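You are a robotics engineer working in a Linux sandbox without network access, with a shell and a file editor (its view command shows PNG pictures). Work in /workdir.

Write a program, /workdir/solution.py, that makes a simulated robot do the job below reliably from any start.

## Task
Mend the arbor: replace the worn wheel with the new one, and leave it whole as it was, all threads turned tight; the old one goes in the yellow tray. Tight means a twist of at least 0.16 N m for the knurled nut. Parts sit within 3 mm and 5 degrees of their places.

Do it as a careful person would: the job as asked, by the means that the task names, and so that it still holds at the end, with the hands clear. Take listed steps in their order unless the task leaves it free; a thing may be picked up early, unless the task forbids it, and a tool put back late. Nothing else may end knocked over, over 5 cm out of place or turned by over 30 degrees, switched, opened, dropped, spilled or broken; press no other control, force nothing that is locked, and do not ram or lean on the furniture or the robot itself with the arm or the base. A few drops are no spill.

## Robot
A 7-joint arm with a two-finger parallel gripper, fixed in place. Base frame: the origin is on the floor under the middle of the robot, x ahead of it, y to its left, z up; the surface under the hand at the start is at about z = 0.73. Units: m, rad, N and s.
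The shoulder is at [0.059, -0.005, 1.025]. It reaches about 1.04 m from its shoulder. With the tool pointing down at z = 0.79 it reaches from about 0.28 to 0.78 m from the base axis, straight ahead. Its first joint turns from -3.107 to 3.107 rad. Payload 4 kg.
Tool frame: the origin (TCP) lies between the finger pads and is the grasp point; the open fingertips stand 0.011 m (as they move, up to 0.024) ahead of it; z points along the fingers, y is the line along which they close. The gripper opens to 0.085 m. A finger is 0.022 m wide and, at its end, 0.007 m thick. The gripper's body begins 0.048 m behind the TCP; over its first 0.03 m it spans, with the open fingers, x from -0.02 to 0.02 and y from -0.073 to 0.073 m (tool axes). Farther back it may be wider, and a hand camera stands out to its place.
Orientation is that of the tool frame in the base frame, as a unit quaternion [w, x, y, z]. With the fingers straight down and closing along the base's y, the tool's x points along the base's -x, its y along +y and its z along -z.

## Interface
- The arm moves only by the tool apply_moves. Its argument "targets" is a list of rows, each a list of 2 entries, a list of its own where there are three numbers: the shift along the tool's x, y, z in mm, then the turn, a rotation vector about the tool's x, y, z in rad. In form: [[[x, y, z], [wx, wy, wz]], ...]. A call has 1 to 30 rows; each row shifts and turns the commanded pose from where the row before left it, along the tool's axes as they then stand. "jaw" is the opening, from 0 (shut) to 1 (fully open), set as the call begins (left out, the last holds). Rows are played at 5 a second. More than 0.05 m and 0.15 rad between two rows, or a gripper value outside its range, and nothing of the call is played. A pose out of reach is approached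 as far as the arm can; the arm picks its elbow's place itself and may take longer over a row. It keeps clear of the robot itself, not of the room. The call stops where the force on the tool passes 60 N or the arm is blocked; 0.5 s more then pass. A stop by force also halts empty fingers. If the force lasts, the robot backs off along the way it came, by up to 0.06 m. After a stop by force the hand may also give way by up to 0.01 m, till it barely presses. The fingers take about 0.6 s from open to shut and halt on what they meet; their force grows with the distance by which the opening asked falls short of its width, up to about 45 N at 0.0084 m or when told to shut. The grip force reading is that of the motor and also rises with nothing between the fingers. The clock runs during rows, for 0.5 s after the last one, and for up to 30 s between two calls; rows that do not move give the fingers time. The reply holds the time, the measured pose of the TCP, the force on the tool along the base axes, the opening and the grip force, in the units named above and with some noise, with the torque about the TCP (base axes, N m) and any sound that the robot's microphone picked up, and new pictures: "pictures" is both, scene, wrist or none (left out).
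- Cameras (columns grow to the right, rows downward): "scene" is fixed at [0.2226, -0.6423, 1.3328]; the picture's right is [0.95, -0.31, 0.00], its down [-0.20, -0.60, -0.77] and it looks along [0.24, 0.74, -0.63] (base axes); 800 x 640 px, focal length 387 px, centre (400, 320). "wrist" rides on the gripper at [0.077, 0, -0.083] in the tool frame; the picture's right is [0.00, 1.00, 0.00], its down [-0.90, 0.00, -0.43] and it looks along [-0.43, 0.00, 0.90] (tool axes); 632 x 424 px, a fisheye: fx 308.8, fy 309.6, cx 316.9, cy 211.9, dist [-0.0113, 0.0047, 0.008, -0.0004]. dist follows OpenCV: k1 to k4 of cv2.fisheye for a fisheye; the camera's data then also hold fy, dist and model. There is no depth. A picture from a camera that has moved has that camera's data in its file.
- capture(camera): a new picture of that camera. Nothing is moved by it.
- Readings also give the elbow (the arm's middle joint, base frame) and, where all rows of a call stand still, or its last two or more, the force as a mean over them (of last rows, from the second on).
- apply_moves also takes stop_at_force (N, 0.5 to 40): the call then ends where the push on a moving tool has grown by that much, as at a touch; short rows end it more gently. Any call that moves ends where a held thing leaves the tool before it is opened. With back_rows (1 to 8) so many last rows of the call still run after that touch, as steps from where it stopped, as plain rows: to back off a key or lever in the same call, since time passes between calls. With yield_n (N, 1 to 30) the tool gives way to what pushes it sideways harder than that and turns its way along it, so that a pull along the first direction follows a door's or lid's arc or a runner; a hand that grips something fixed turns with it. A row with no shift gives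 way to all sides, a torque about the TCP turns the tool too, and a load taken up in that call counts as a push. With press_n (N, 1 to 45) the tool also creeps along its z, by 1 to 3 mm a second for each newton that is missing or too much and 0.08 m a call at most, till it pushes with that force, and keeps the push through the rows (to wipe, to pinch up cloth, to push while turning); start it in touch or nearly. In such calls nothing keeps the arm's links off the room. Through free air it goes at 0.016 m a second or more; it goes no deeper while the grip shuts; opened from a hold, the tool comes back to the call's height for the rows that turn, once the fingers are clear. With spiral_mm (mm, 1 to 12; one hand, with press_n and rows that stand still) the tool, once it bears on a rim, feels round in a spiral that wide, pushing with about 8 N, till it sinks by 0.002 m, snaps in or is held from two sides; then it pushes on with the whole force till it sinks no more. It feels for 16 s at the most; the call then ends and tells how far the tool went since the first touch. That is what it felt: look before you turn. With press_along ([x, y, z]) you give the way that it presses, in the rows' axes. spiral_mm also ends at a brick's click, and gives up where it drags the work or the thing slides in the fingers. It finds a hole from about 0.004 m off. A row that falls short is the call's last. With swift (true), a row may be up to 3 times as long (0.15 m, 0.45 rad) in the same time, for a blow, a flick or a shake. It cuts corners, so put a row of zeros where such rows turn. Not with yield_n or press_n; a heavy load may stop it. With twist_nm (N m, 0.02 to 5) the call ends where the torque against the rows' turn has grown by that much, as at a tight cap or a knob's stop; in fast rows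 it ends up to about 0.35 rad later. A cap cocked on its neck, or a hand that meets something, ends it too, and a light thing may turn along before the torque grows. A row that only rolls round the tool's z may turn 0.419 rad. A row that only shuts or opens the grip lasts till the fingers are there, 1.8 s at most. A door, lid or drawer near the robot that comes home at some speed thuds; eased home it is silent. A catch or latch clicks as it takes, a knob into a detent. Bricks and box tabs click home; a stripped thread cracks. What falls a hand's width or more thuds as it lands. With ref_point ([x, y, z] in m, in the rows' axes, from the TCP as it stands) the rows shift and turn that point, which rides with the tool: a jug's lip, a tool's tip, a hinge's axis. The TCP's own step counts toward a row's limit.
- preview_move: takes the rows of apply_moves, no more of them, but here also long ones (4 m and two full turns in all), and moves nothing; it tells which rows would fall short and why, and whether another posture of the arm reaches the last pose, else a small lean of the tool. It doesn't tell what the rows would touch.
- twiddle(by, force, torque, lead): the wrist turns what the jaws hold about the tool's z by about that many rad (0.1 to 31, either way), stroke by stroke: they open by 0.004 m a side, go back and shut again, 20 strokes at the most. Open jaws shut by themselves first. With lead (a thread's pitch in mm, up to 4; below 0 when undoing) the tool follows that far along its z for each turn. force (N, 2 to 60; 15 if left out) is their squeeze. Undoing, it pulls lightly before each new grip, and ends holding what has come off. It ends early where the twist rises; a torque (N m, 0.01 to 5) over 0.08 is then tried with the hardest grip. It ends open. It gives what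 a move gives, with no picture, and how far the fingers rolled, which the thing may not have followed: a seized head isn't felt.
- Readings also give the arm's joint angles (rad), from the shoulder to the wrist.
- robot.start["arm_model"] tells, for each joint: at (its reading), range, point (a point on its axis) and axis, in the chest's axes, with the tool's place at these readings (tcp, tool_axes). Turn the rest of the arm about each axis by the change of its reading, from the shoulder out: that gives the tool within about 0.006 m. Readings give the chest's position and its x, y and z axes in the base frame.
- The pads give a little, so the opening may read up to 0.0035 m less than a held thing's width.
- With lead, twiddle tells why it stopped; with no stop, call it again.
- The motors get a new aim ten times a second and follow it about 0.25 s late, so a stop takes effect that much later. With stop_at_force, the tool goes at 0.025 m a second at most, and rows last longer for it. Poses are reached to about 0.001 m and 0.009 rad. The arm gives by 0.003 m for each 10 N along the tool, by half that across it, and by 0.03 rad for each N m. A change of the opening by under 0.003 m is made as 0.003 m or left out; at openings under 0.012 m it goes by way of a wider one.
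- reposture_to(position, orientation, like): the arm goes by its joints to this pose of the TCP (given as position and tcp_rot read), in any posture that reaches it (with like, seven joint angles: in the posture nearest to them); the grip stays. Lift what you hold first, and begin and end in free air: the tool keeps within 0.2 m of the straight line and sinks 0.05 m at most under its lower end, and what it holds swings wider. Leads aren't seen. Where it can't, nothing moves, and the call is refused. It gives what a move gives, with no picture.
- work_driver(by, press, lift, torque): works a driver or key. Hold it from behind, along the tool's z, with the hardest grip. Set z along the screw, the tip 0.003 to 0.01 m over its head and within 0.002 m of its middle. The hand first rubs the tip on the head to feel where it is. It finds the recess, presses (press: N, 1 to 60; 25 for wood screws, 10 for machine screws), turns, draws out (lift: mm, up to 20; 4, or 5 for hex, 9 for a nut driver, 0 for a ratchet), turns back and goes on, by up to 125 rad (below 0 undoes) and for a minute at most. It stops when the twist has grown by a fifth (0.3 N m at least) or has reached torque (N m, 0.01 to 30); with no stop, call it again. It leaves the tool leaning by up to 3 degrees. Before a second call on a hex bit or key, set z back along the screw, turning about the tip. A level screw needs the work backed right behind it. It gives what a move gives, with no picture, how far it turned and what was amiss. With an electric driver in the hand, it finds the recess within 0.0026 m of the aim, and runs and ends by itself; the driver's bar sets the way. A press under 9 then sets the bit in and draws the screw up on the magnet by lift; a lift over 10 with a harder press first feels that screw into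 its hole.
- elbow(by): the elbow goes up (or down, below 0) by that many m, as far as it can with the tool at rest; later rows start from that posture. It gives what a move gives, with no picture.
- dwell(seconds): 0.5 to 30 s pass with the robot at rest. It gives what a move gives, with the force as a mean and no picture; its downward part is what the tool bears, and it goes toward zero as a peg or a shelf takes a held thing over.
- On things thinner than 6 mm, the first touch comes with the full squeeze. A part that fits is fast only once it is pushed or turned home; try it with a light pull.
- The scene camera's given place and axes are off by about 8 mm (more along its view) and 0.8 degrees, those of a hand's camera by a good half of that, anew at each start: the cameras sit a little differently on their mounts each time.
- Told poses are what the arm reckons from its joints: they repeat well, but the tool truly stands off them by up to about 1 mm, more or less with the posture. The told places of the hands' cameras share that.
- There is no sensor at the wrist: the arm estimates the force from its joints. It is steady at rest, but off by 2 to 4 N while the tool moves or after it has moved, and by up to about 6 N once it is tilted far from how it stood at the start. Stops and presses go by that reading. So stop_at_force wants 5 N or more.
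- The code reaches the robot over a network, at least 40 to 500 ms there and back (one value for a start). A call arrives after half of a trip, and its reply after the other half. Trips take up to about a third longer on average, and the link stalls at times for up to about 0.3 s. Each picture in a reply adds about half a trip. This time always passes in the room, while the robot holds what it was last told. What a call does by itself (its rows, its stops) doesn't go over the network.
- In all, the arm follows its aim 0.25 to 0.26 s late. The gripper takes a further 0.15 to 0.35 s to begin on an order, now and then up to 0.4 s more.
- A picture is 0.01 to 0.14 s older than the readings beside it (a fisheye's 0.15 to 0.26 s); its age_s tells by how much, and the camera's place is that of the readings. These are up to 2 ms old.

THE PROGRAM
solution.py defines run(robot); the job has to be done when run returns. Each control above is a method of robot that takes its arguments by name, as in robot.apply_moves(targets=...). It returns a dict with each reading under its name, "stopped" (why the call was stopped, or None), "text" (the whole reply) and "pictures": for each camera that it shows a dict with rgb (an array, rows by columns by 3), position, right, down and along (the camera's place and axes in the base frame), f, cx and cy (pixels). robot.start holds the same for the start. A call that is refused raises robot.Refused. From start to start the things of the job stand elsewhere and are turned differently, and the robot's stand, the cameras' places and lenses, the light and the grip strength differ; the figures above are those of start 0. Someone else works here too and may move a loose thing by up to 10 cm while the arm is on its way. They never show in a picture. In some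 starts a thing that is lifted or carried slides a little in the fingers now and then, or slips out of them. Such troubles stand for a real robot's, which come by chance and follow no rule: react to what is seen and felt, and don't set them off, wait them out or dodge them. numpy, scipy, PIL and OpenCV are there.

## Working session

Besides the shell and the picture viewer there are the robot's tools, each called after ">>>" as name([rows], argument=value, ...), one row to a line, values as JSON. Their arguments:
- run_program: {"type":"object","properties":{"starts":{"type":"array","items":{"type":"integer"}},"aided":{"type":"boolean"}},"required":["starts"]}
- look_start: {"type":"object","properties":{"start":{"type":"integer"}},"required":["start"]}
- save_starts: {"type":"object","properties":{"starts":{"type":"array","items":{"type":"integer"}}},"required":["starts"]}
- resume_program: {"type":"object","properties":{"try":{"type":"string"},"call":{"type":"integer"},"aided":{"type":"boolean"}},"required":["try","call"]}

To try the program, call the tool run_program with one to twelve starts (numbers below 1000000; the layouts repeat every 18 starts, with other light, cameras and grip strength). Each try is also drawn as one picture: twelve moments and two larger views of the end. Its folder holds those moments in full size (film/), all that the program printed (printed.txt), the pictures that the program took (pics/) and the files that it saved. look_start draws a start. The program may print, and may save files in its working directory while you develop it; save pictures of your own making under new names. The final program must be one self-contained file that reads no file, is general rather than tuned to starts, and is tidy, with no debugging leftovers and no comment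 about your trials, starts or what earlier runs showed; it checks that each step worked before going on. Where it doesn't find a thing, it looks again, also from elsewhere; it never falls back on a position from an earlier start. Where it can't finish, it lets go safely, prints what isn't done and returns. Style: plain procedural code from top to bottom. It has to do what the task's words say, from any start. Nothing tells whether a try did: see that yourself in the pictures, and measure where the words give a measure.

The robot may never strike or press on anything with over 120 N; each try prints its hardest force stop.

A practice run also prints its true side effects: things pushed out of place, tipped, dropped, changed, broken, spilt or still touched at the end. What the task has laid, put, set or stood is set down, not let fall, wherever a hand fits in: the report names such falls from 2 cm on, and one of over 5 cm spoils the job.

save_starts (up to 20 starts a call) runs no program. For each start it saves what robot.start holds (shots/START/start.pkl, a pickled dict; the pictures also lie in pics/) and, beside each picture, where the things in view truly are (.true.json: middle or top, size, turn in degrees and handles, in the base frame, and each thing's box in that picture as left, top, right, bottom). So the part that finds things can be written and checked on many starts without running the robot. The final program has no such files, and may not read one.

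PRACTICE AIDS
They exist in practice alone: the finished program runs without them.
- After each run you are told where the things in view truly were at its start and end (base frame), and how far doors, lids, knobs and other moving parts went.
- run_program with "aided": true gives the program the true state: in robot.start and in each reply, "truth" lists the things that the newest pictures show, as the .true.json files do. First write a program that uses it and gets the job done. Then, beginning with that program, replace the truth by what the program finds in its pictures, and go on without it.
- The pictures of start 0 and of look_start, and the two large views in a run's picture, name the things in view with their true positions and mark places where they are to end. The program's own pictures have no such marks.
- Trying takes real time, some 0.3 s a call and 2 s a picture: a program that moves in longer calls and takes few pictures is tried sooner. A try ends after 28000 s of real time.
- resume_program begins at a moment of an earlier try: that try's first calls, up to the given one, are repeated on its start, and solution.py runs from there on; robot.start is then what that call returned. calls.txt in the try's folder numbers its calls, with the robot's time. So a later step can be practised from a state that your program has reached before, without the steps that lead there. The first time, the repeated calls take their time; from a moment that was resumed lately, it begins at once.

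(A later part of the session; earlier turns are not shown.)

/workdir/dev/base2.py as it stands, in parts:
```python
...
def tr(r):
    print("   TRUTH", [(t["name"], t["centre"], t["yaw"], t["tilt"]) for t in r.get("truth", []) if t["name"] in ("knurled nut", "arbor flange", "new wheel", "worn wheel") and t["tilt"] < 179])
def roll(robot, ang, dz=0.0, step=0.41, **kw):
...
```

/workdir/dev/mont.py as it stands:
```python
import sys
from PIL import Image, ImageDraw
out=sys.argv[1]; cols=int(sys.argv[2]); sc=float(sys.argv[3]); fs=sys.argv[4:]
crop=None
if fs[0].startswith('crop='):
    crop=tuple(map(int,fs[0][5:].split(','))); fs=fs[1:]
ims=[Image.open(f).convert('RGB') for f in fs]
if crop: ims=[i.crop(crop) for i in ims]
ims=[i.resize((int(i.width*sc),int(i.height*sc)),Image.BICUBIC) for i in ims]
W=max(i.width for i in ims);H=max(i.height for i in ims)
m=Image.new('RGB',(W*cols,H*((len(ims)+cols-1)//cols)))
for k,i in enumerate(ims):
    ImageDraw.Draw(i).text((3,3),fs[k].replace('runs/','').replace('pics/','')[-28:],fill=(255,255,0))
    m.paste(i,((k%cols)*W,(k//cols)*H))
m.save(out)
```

```bash
cd /workdir; cat runs/006_start0/printed.txt | grep -v -e "^GO.*g: [0-9.]*$" -e "^JAW" | sed "s/the force on the tool changed by as much as was asked/force/; s/arbor flange/fl/; s/knurled nut/nut/" | cut -c1-300
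```

```text
GO [ 0.469 -0.089  0.751] err [0.  0.1 5.8] t: 125.6 | p: [0.469, -0.0889, 0.7568] | F: [0.1, -1.6, 0.6] | T: [0.21, -0.08, 0.47] | width: 0.0272 | g: 44.7 | stopped in row 8: force
   TRUTH [('new wheel', [0.49, 0.233, 0.747], -4.0, 0), ('fl', [0.569, 0.021, 0.844], -80.0, 0), ('nut', [0.469, -0.089, 0.737], -166.0, 0), ('worn wheel', [0.569, 0.021, 0.83], -80.0, 0)]
   TRUTH [('new wheel', [0.49, 0.233, 0.747], -4.0, 0), ('fl', [0.569, 0.021, 0.89], -80.0, 0), ('nut', [0.469, -0.089, 0.737], -166.0, 0), ('worn wheel', [0.569, 0.021, 0.83], -80.0, 0)]
GO [ 0.559  -0.099   0.7495] err [-0.8 -0.3  5.9] t: 145.1 | p: [0.5582, -0.0993, 0.7554] | F: [0.4, -0.3, -1.5] | T: [0.22, 0.08, 0.27] | width: 0.0332 | g: 44.4 | stopped in row 8: force
   TRUTH [('new wheel', [0.49, 0.233, 0.747], -4.0, 0), ('fl', [0.558, -0.1, 0.736], -79.0, 0), ('nut', [0.469, -0.089, 0.737], -166.0, 0), ('worn wheel', [0.569, 0.021, 0.83], -80.0, 0)]
   TRUTH [('new wheel', [0.49, 0.233, 0.747], -4.0, 0), ('fl', [0.558, -0.1, 0.736], -79.0, 0), ('nut', [0.469, -0.089, 0.737], -166.0, 0), ('worn wheel', [0.569, 0.021, 0.895], -80.0, 0)]
GO [ 0.51  -0.231  0.751] err [ 0.5 -0.5  5.9] t: 165.6 | p: [0.5105, -0.2315, 0.7569] | F: [0.1, -0.8, -2.0] | T: [0.23, 0.18, 0.28] | width: 0.0512 | g: 44.5 | stopped in row 8: force
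   TRUTH [('new wheel', [0.49, 0.233, 0.747], -4.0, 0), ('fl', [0.558, -0.1, 0.736], -79.0, 0), ('nut', [0.469, -0.089, 0.737], -166.0, 0), ('worn wheel', [0.511, -0.231, 0.742], -80.0, 0)]
   TRUTH [('new wheel', [0.489, 0.232, 0.89], -8.0, 0), ('fl', [0.558, -0.1, 0.736], -79.0, 0), ('nut', [0.469, -0.089, 0.737], -166.0, 0), ('worn wheel', [0.511, -0.231, 0.742], -80.0, 0)]
TRY [0.569 0.024 0.84 ] err [-0.1 -0.3 51.3] t: 187.4 | p: [0.5689, 0.0237, 0.8913] | F: [0.5, -2.0, -0.2] | T: [0.43, 0.24, 0.13] | width: 0.0508 | g: 44.5 | stopped in row 4: force
   TRUTH [('new wheel', [0.568, 0.023, 0.871], -42.0, 0), ('fl', [0.558, -0.1, 0.736], -79.0, 0), ('nut', [0.469, -0.089, 0.737], -166.0, 0), ('worn wheel', [0.511, -0.231, 0.742], -80.0, 0)]
TRY [0.569 0.023 0.84 ] err [ 0.5 -1.8 36.3] t: 193.2 | p: [0.5695, 0.0212, 0.8763] | F: [-0.8, -3.6, -3.0] | T: [0.03, -0.01, 0.04] | width: 0.0508 | g: 44.5 | stopped in row 11: force
   TRUTH [('new wheel', [0.569, 0.021, 0.856], -42.0, 0), ('fl', [0.558, -0.1, 0.736], -79.0, 0), ('nut', [0.469, -0.089, 0.737], -166.0, 0), ('worn wheel', [0.511, -0.231, 0.742], -80.0, 0)]
TRY [0.569 0.022 0.84 ] err [ 0.4 -0.7 10.3] t: 202.7 | p: [0.5694, 0.0213, 0.8503] | F: [0.2, -3.8, 0.3] | T: [0.36, 0.05, 0.3] | width: 0.0508 | g: 44.5 | stopped in row 26: force
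   TRUTH [('new wheel', [0.569, 0.021, 0.83], -42.0, 0), ('fl', [0.558, -0.1, 0.736], -79.0, 0), ('nut', [0.469, -0.089, 0.737], -166.0, 0), ('worn wheel', [0.511, -0.231, 0.742], -80.0, 0)]
TRY [0.57  0.021 0.84 ] err [-0.2 -0.2 10.3] t: 212.9 | p: [0.5698, 0.0208, 0.8503] | F: [-0.8, -0.7, 0.3] | T: [0.16, 0.09, 0.32] | width: 0.0508 | g: 44.1 | stopped in row 25: force
   TRUTH [('new wheel', [0.569, 0.021, 0.83], -42.0, 0), ('fl', [0.558, -0.1, 0.736], -79.0, 0), ('nut', [0.469, -0.089, 0.737], -166.0, 0), ('worn wheel', [0.511, -0.231, 0.742], -80.0, 0)]
TRY [0.569 0.021 0.84 ] err [ 0.3  0.2 10.3] t: 223.2 | p: [0.5693, 0.0212, 0.8503] | F: [-1.1, -1.6, -0.6] | T: [0.29, -0.06, 0.33] | width: 0.0508 | g: 43.7 | stopped in row 25: force
   TRUTH [('new wheel', [0.569, 0.021, 0.83], -42.0, 0), ('fl', [0.558, -0.1, 0.736], -79.0, 0), ('nut', [0.469, -0.089, 0.737], -166.0, 0), ('worn wheel', [0.511, -0.231, 0.742], -80.0, 0)]
   TRUTH [('new wheel', [0.569, 0.021, 0.83], -42.0, 0), ('fl', [0.558, -0.1, 0.736], -79.0, 0), ('nut', [0.469, -0.089, 0.737], -166.0, 0), ('worn wheel', [0.511, -0.231, 0.742], -80.0, 0)]
   TRUTH [('new wheel', [0.569, 0.021, 0.83], -42.0, 0), ('fl', [0.559, -0.1, 0.891], -79.0, 0), ('nut', [0.469, -0.089, 0.737], -166.0, 0), ('worn wheel', [0.511, -0.231, 0.742], -80.0, 0)]
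TRY [0.569 0.024 0.858] err [-0.1  0.3 30.9] t: 241.2 | p: [0.5689, 0.0243, 0.8889] | F: [-1.4, -0.5, -1.1] | T: [0.16, -0.03, 0.21] | width: 0.0332 | g: 44.4 | stopped in row 6: force
   TRUTH [('new wheel', [0.569, 0.021, 0.83], -42.0, 0), ('fl', [0.568, 0.024, 0.869], -79.0, 0), ('nut', [0.469, -0.089, 0.737], -166.0, 0), ('worn wheel', [0.511, -0.231, 0.742], -80.0, 0)]
TRY [0.569 0.023 0.858] err [ 0.2 -1.4 17.2] t: 247.9 | p: [0.5692, 0.0216, 0.8752] | F: [-1.7, -3.6, -1.2] | T: [0.2, -0.07, -0.12] | width: 0.0332 | g: 44.5 | stopped in row 14: force
   TRUTH [('new wheel', [0.569, 0.021, 0.83], -42.0, 0), ('fl', [0.569, 0.021, 0.855], -79.0, 0), ('nut', [0.469, -0.089, 0.737], -166.0, 0), ('worn wheel', [0.511, -0.231, 0.742], -80.0, 0)]
TRY [0.569 0.022 0.858] err [ 0.4 -0.8  5.9] t: 256.1 | p: [0.5694, 0.0212, 0.8639] | F: [0.9, -2.6, -1.8] | T: [0.39, 0.2, 0.35] | width: 0.0332 | g: 44.2 | stopped in row 19: force
   TRUTH [('new wheel', [0.569, 0.021, 0.83], -42.0, 0), ('fl', [0.569, 0.021, 0.844], -79.0, 0), ('nut', [0.469, -0.089, 0.737], -166.0, 0), ('worn wheel', [0.511, -0.231, 0.742], -80.0, 0)]
TRY [0.57  0.021 0.858] err [-0.4  0.1  5.9] t: 264.9 | p: [0.5696, 0.0211, 0.8639] | F: [-0.6, -0.5, -0.4] | T: [0.12, 0.08, 0.21] | width: 0.0332 | g: 43.6 | stopped in row 19: force
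   TRUTH [('new wheel', [0.569, 0.021, 0.83], -42.0, 0), ('fl', [0.569, 0.021, 0.844], -79.0, 0), ('nut', [0.469, -0.089, 0.737], -166.0, 0), ('worn wheel', [0.511, -0.231, 0.742], -80.0, 0)]
TRY [0.569 0.021 0.858] err [0.2 0.1 6. ] t: 273.7 | p: [0.5692, 0.0211, 0.864] | F: [-0.5, -1.7, -1.7] | T: [0.41, 0.02, 0.4] | width: 0.0332 | g: 44.7 | stopped in row 19: force
   TRUTH [('new wheel', [0.569, 0.021, 0.83], -42.0, 0), ('fl', [0.569, 0.021, 0.844], -79.0, 0), ('nut', [0.469, -0.089, 0.737], -166.0, 0), ('worn wheel', [0.511, -0.231, 0.742], -80.0, 0)]
   TRUTH [('new wheel', [0.569, 0.021, 0.83], -42.0, 0), ('fl', [0.569, 0.021, 0.844], -79.0, 0), ('nut', [0.469, -0.089, 0.737], -166.0, 0), ('worn wheel', [0.511, -0.231, 0.742], -80.0, 0)]
   TRUTH [('new wheel', [0.569, 0.021, 0.83], -42.0, 0), ('fl', [0.569, 0.021, 0.844], -79.0, 0), ('nut', [0.469, -0.089, 0.891], -166.0, 0), ('worn wheel', [0.511, -0.231, 0.742], -80.0, 0)]
TRY [0.569 0.021 0.88 ] err [-0.4  0.5  6.6] t: 295.2 | p: [0.5686, 0.0215, 0.8866] | F: [-0.3, -0.6, 0.8] | T: [0.19, 0.13, 0.19] | width: 0.0272 | g: 45.3 | stopped in row 11: force
   TRUTH [('new wheel', [0.569, 0.021, 0.83], -42.0, 0), ('fl', [0.569, 0.021, 0.844], -79.0, 0), ('nut', [0.569, 0.021, 0.866], -36.0, 0), ('worn wheel', [0.511, -0.231, 0.742], -80.0, 0)]
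ROLL 4.8 yaw 0.6 t: 301.4 | p: [0.5689, 0.0205, 0.8858] | F: [-1.3, -5.0, -2.8] | T: [0.32, 0.08, 0.26] | width: 0.0272 | g: 44.7
   TRUTH [('new wheel', [0.569, 0.021, 0.83], -42.0, 0), ('fl', [0.569, 0.021, 0.844], -79.0, 0), ('nut', [0.569, 0.021, 0.865], 49.0, 0), ('worn wheel', [0.511, -0.231, 0.742], -80.0, 0)]
ROLL -4.8 yaw 5.4 t: 307.8 | p: [0.5696, 0.0211, 0.8856] | F: [0.4, -1.6, -1.9] | T: [0.33, 0.17, 0.19] | width: 0.038 | g: 0.1
ROLL 4.8 yaw 0.6 t: 314.1 | p: [0.5692, 0.0205, 0.8845] | F: [0.6, -1.5, -2.4] | T: [0.18, 0.3, 0.18] | width: 0.0272 | g: 44.6
   TRUTH [('new wheel', [0.569, 0.021, 0.83], -42.0, 0), ('fl', [0.569, 0.021, 0.844], -79.0, 0), ('nut', [0.569, 0.021, 0.864], 137.0, 0), ('worn wheel', [0.511, -0.231, 0.742], -80.0, 0)]
ROLL -4.8 yaw 5.4 t: 320.4 | p: [0.5693, 0.0208, 0.8841] | F: [-0.5, -2.8, 0.0] | T: [0.6, 0.03, 0.22] | width: 0.038 | g: 0.1
ROLL 4.8 yaw 0.6 t: 326.7 | p: [0.5694, 0.0209, 0.8833] | F: [-0.5, -2.4, -1.5] | T: [0.25, 0.06, 0.21] | width: 0.0276 | g: 44.7
   TRUTH [('new wheel', [0.569, 0.021, 0.83], -42.0, 0), ('fl', [0.569, 0.021, 0.844], -79.0, 0), ('nut', [0.569, 0.021, 0.863], -135.0, 0), ('worn wheel', [0.511, -0.231, 0.742], -80.0, 0)]
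ROLL -4.8 yaw 5.4 t: 332.9 | p: [0.5696, 0.0209, 0.8835] | F: [-0.5, -0.9, 0.3] | T: [0.09, 0.14, 0.27] | width: 0.0384 | g: 0.2
ROLL 4.8 yaw 0.6 t: 339.5 | p: [0.5694, 0.0206, 0.8821] | F: [-0.5, -2.2, -1.5] | T: [0.3, 0.03, 0.14] | width: 0.0276 | g: 44.8
   TRUTH [('new wheel', [0.569, 0.021, 0.83], -42.0, 0), ('fl', [0.569, 0.021, 0.844], -79.0, 0), ('nut', [0.569, 0.021, 0.862], -50.0, 0), ('worn wheel', [0.511, -0.231, 0.742], -80.0, 0)]
ROLL -4.8 yaw 5.4 t: 346.1 | p: [0.5692, 0.0205, 0.8825] | F: [0.1, -0.1, -1.1] | T: [0.19, 0.11, 0.12] | width: 0.0376 | g: 0.0
ROLL 4.8 yaw 0.6 t: 352.6 | p: [0.5693, 0.0206, 0.8813] | F: [-1.2, -2.9, 0.5] | T: [0.45, -0.14, 0.18] | width: 0.028 | g: 45.0
   TRUTH [('new wheel', [0.569, 0.021, 0.83], -42.0, 0), ('fl', [0.569, 0.021, 0.844], -79.0, 0), ('nut', [0.569, 0.021, 0.861], 36.0, 0), ('worn wheel', [0.511, -0.231, 0.742], -80.0, 0)]
ROLL -4.8 yaw 5.4 t: 358.9 | p: [0.5688, 0.021, 0.8817] | F: [-0.6, 0.6, -0.2] | T: [-0.02, -0.14, 0.09] | width: 0.038 | g: 0.0
ROLL 4.8 yaw 0.6 t: 368.8 | p: [0.5694, 0.0208, 0.88] | F: [-0.2, -1.6, -0.6] | T: [0.42, 0.16, 0.14] | width: 0.028 | g: 45.2
   TRUTH [('new wheel', [0.569, 0.021, 0.83], -42.0, 0), ('fl', [0.569, 0.021, 0.844], -79.0, 0), ('nut', [0.569, 0.021, 0.86], 120.0, 0), ('worn wheel', [0.511, -0.231, 0.742], -80.0, 0)]
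ROLL -4.8 yaw 5.4 t: 375.2 | p: [0.569, 0.0211, 0.8795] | F: [-0.1, -0.7, -0.8] | T: [0.1, 0.13, 0.2] | width: 0.0376 | g: 0.2
ROLL 4.8 yaw 0.6 t: 381.4 | p: [0.5691, 0.0205, 0.8789] | F: [-1.9, -3.2, -0.9] | T: [0.42, -0.02, 0.2] | width: 0.0272 | g: 44.6
   TRUTH [('new wheel', [0.569, 0.021, 0.83], -42.0, 0), ('fl', [0.569, 0.021, 0.844], -79.0, 0), ('nut', [0.569, 0.021, 0.858], -158.0, 0), ('worn wheel', [0.511, -0.231, 0.742], -80.0, 0)]
ROLL -4.8 yaw 5.4 t: 387.7 | p: [0.5692, 0.0207, 0.8794] | F: [-0.4, -0.4, -2.6] | T: [0.12, -0.02, 0.17] | width: 0.0384 | g: 0.0
ROLL 4.8 yaw 1.192 t: 393.9 | p: [0.5694, 0.0206, 0.8781] | F: [0.5, -0.4, -0.9] | T: [0.25, 0.07, -0.22] | width: 0.0268 | g: 44.3 | stopped in row 13: the torque grew by the amount asked; the commanded pose is now the measured one
   TRUTH [('new wheel', [0.569, 0.021, 0.83], -42.0, 0), ('fl', [0.569, 0.021, 0.844], -79.0, 0), ('nut', [0.569, 0.021, 0.857], -37.0, 0), ('worn wheel', [0.511, -0.231, 0.742], -80.0, 0)]
t: 395.9 | p: [0.5694, 0.0206, 0.8781] | F: [0.2, -0.2, -0.7] | mF: [0.14, -0.15, -0.85] | T: [0.26, 0.09, -0.17] | width: 0.0268 | g: 45.2
ROLL 0.05 yaw 1.142 t: 397.0 | p: [0.5694, 0.0206, 0.8781] | F: [0.7, -0.6, -0.8] | T: [0.01, 0.16, 0.52] | width: 0.0268 | g: 45.0
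   TRUTH [('new wheel', [0.569, 0.021, 0.83], -42.0, 0), ('fl', [0.569, 0.021, 0.844], -79.0, 0), ('nut', [0.569, 0.021, 0.857], -38.0, 0), ('worn wheel', [0.511, -0.231, 0.742], -80.0, 0)]
ROLL 0.05 yaw 1.092 t: 398.3 | p: [0.5696, 0.021, 0.8781] | F: [-0.3, -1.4, -0.4] | T: [0.3, 0.01, 0.71] | width: 0.0272 | g: 44.7
   TRUTH [('new wheel', [0.569, 0.021, 0.83], -42.0, 0), ('fl', [0.569, 0.021, 0.844], -79.0, 0), ('nut', [0.569, 0.021, 0.857], -38.0, 0), ('worn wheel', [0.511, -0.231, 0.742], -80.0, 0)]
ROLL 0.05 yaw 1.042 t: 399.6 | p: [0.5695, 0.0208, 0.8781] | F: [0.7, -1.4, -1.4] | T: [0.29, 0.29, 0.69] | width: 0.0276 | g: 44.8
   TRUTH [('new wheel', [0.569, 0.021, 0.83], -42.0, 0), ('fl', [0.569, 0.021, 0.844], -79.0, 0), ('nut', [0.569, 0.021, 0.857], -38.0, 0), ('worn wheel', [0.511, -0.231, 0.742], -80.0, 0)]
ROLL 0.05 yaw 0.992 t: 400.8 | p: [0.5695, 0.0209, 0.8781] | F: [-1.2, -1.7, -1.4] | T: [0.31, -0.02, 0.57] | width: 0.0276 | g: 44.5
   TRUTH [('new wheel', [0.569, 0.021, 0.83], -42.0, 0), ('fl', [0.569, 0.021, 0.844], -79.0, 0), ('nut', [0.569, 0.021, 0.857], -38.0, 0), ('worn wheel', [0.511, -0.231, 0.742], -80.0, 0)]
```

```bash
cd /workdir/runs/006_start0/pics; ls *wrist.png | tr '\n' ' '; python3 /workdir/dev/mont.py /tmp/a.png 6 1.2 crop=190,110,450,350 $(ls *wrist.png | awk 'NR>=13 && NR<=48' )
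```

```text
052_wrist.png 057_wrist.png 059_wrist.png 062_wrist.png 064_wrist.png 065_wrist.png 069_wrist.png 072_wrist.png 074_wrist.png 076_wrist.png 078_wrist.png 081_wrist.png 084_wrist.png 086_wrist.png 089_wrist.png 090_wrist.png 093_wrist.png 096_wrist.png 100_wrist.png 104_wrist.png 107_wrist.png 110_wrist.png 111_wrist.png 113_wrist.png 114_wrist.png 117_wrist.png 120_wrist.png 124_wrist.png 127_wrist.png 131_wrist.png 133_wrist.png 134_wrist.png 137_wrist.png 138_wrist.png 140_wrist.png 142_wrist.png 146_wrist.png 151_wrist.png 156_wrist.png 160_wrist.png 165_wrist.png 170_wrist.png 174_wrist.png 177_wrist.png 178_wrist.png 179_wrist.png 180_wrist.png 
```

View /tmp/a.png

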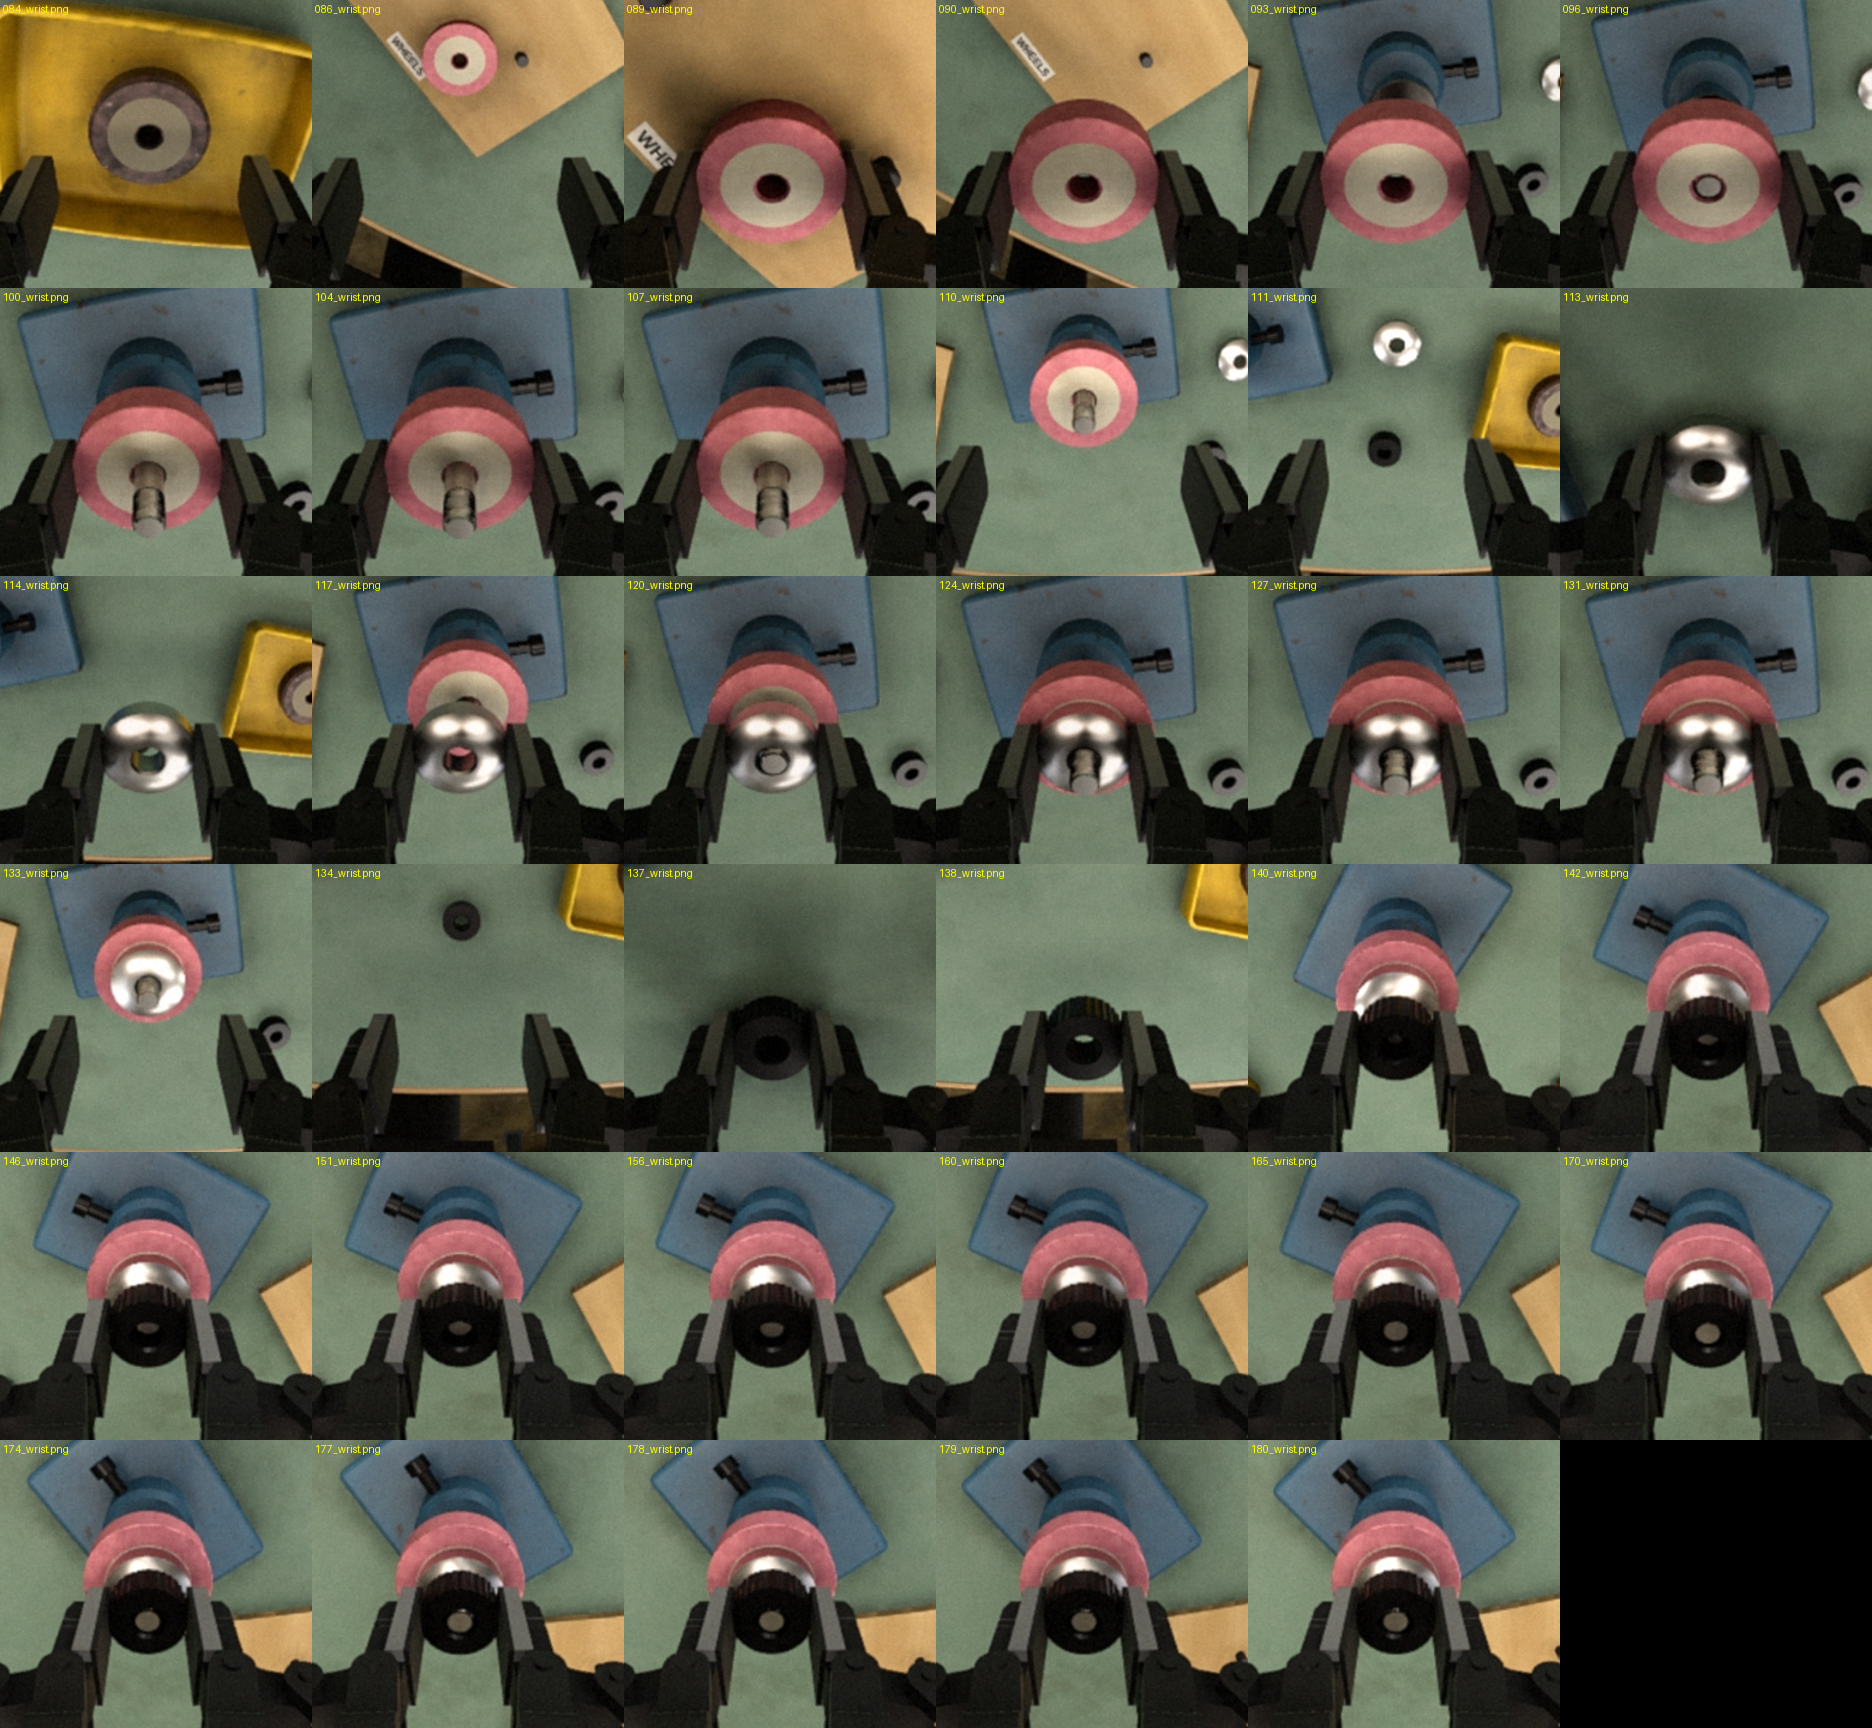

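```bash
cd /workdir; grep -n -A4 "GO \[0.49  0.233 0.91" runs/006_start0/printed.txt | cut -c1-260 | head -6
```

```text
32:GO [0.49  0.233 0.91 ] err [-0.4 -0.2 -0.9] t: 174.1 | p: [0.4896, 0.2328, 0.9091] | F: [0.0, -0.7, -0.4] | T: [0.05, -0.08, 0.22] | width: 0.0704 | g: 0.1
33-GO [0.49  0.233 0.762] err [-0.1 -1.3  3.4] t: 176.2 | p: [0.4899, 0.2317, 0.7654] | F: [-0.8, -2.1, 9.4] | T: [-0.37, -0.24, 0.19] | width: 0.0712 | g: 4.3
34-JAW 0 t: 178.6 | p: [0.4909, 0.2324, 0.7671] | F: [0.5, -3.5, 13.2] | mF: [0.23, -3.24, 12.27] | T: [0.15, 0.02, 0.18] | width: 0.0508 | g: 45.0
35:GO [0.49  0.233 0.91 ] err [-0.1 -0.3  0. ] t: 182.9 | p: [0.4899, 0.2327, 0.91] | F: [0.2, -0.9, -2.5] | T: [0.22, 0.15, 0.07] | width: 0.0508 | g: 44.3
36-   TRUTH [('new wheel', [0.489, 0.232, 0.89], -8.0, 0), ('arbor flange', [0.558, -0.1, 0.736], -79.0, 0), ('knurled nut', [0.469, -0.089, 0.737], -166.0, 0), ('worn wheel', [0.511, -0.231, 0.742], -80.0, 0)]
37-GO [0.569 0.024 0.892] err [ 0.8 -0.3 -0.5] t: 185.5 | p: [0.5698, 0.0237, 0.8915] | F: [0.4, -0.7, -1.3] | T: [0.18, 0.17, 0.04] | width: 0.0508 | g: 44.7
```

```bash
cd /workdir; cat > solution.py <<'EOF'
import numpy as np, pickle, cv2
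from scipy.spatial.transform import Rotation as Rot
DOWN = np.diag([-1.0, 1.0, -1.0])
STILL = [[0, 0, 0], [0, 0, 0]]
class S: log = []
def rot_of(r):
    w, x, y, z = r["tcp_rot"]
    return Rot.from_quat([x, y, z, w]).as_matrix()
def frame(yaw, lean=0.0):
    return Rot.from_euler("z", yaw).as_matrix() @ DOWN @ Rot.from_euler("y", lean).as_matrix()
def reach(p, yaw, lean):
    return np.linalg.norm(p - 0.3095 * frame(yaw, lean)[:, 2] - [0.06, 0, 1.025])
def go(robot, p, yaw, lean=0.0, tag=None, **kw):
    p = np.array(p, float)
    n = int(max(1, np.ceil(np.linalg.norm(p - S.p) / 0.04), np.ceil(np.hypot(yaw - S.yaw, lean - S.lean) / 0.14)))
    rows = []; R = S.R
    for i in range(1, n + 1):
        R1 = frame(S.yaw + (yaw - S.yaw) * i / n, S.lean + (lean - S.lean) * i / n)
        rows.append([(R.T @ (p - S.p) / n * 1000).tolist(), Rot.from_matrix(R.T @ R1).as_rotvec().tolist()]); R = R1
    rows += [STILL] * 2
    while len(rows) > 30:
        robot.apply_moves(targets=rows[:30]); rows = rows[30:]
    r = robot.apply_moves(targets=rows, pictures="wrist" if tag else "none", **kw)
    S.p, S.R, S.yaw, S.lean = p, R, yaw, lean
    print(tag, np.round(p, 3), round(yaw, 2), round(lean, 2), "reach", round(reach(p, yaw, lean), 4), "err", np.round((np.array(r["position"]) - p) * 1000, 1), np.round(Rot.from_matrix(R.T @ rot_of(r)).as_rotvec(), 3), r["joint angles"], r["contact_force"], r["time_s"], r["stopped"], r["text"].split("\n")[-1] if "chest" not in r["text"].split("\n")[-1] else "")
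    if tag: S.log.append((tag, r))
def run(robot):
    S.log = []
    T = robot.start["truth"]
    nut = np.array([t for t in T if t["name"] == "knurled nut"][0]["centre"])
    wh = np.array([t for t in T if t["name"] == "new wheel"][0]["centre"])
    p = np.array([0.55, 0.0, 1.08])
    q = Rot.from_matrix(frame(np.pi)).as_quat()
    r = robot.reposture_to(position=p.tolist(), orientation=[q[3], q[0], q[1], q[2]], like=[0, 0.4, 0, 1.3, 0, 1.4, 0])
    print(r["text"].replace("\n", " | "))
    S.p, S.R, S.yaw, S.lean = p, frame(np.pi), np.pi, 0.0
    for y in (0.0, -0.2, 0.2):
        go(robot, [0.64, y, 1.05], np.pi, 0.25, tag="survey")
    for h in (0.12, 0.05):
        for lean in (0, 0.1, 0.2, 0.3, 0.4):
            p = wh - h * frame(np.pi, lean)[:, 2]
            if reach(p, np.pi, lean) < 0.725: break
        go(robot, p, np.pi, lean, tag="wheel")
    go(robot, [p[0] - 0.06, p[1], 0.92], np.pi, lean)
    go(robot, nut + [-0.06, 0, 0.08], np.pi, 0.1, tag="arbor")
    for yaw in (np.pi, np.pi - 2.1, np.pi + 2.1):
        go(robot, nut + [0, 0, 0.038], yaw, tag="arbor")
    go(robot, nut + [-0.01, 0.04, 0.038], np.pi + 0.8, tag="arbor")
    go(robot, nut + [-0.01, -0.04, 0.038], np.pi - 0.8, tag="arbor")
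    for tag, r in S.log:
        for c in r["pictures"].values(): c["rgb"] = cv2.imencode(".png", c["rgb"])[1]
    pickle.dump([(t, dict(r)) for t, r in S.log], open("log.pkl", "wb"))
EOF
```

```text
(no output)
```

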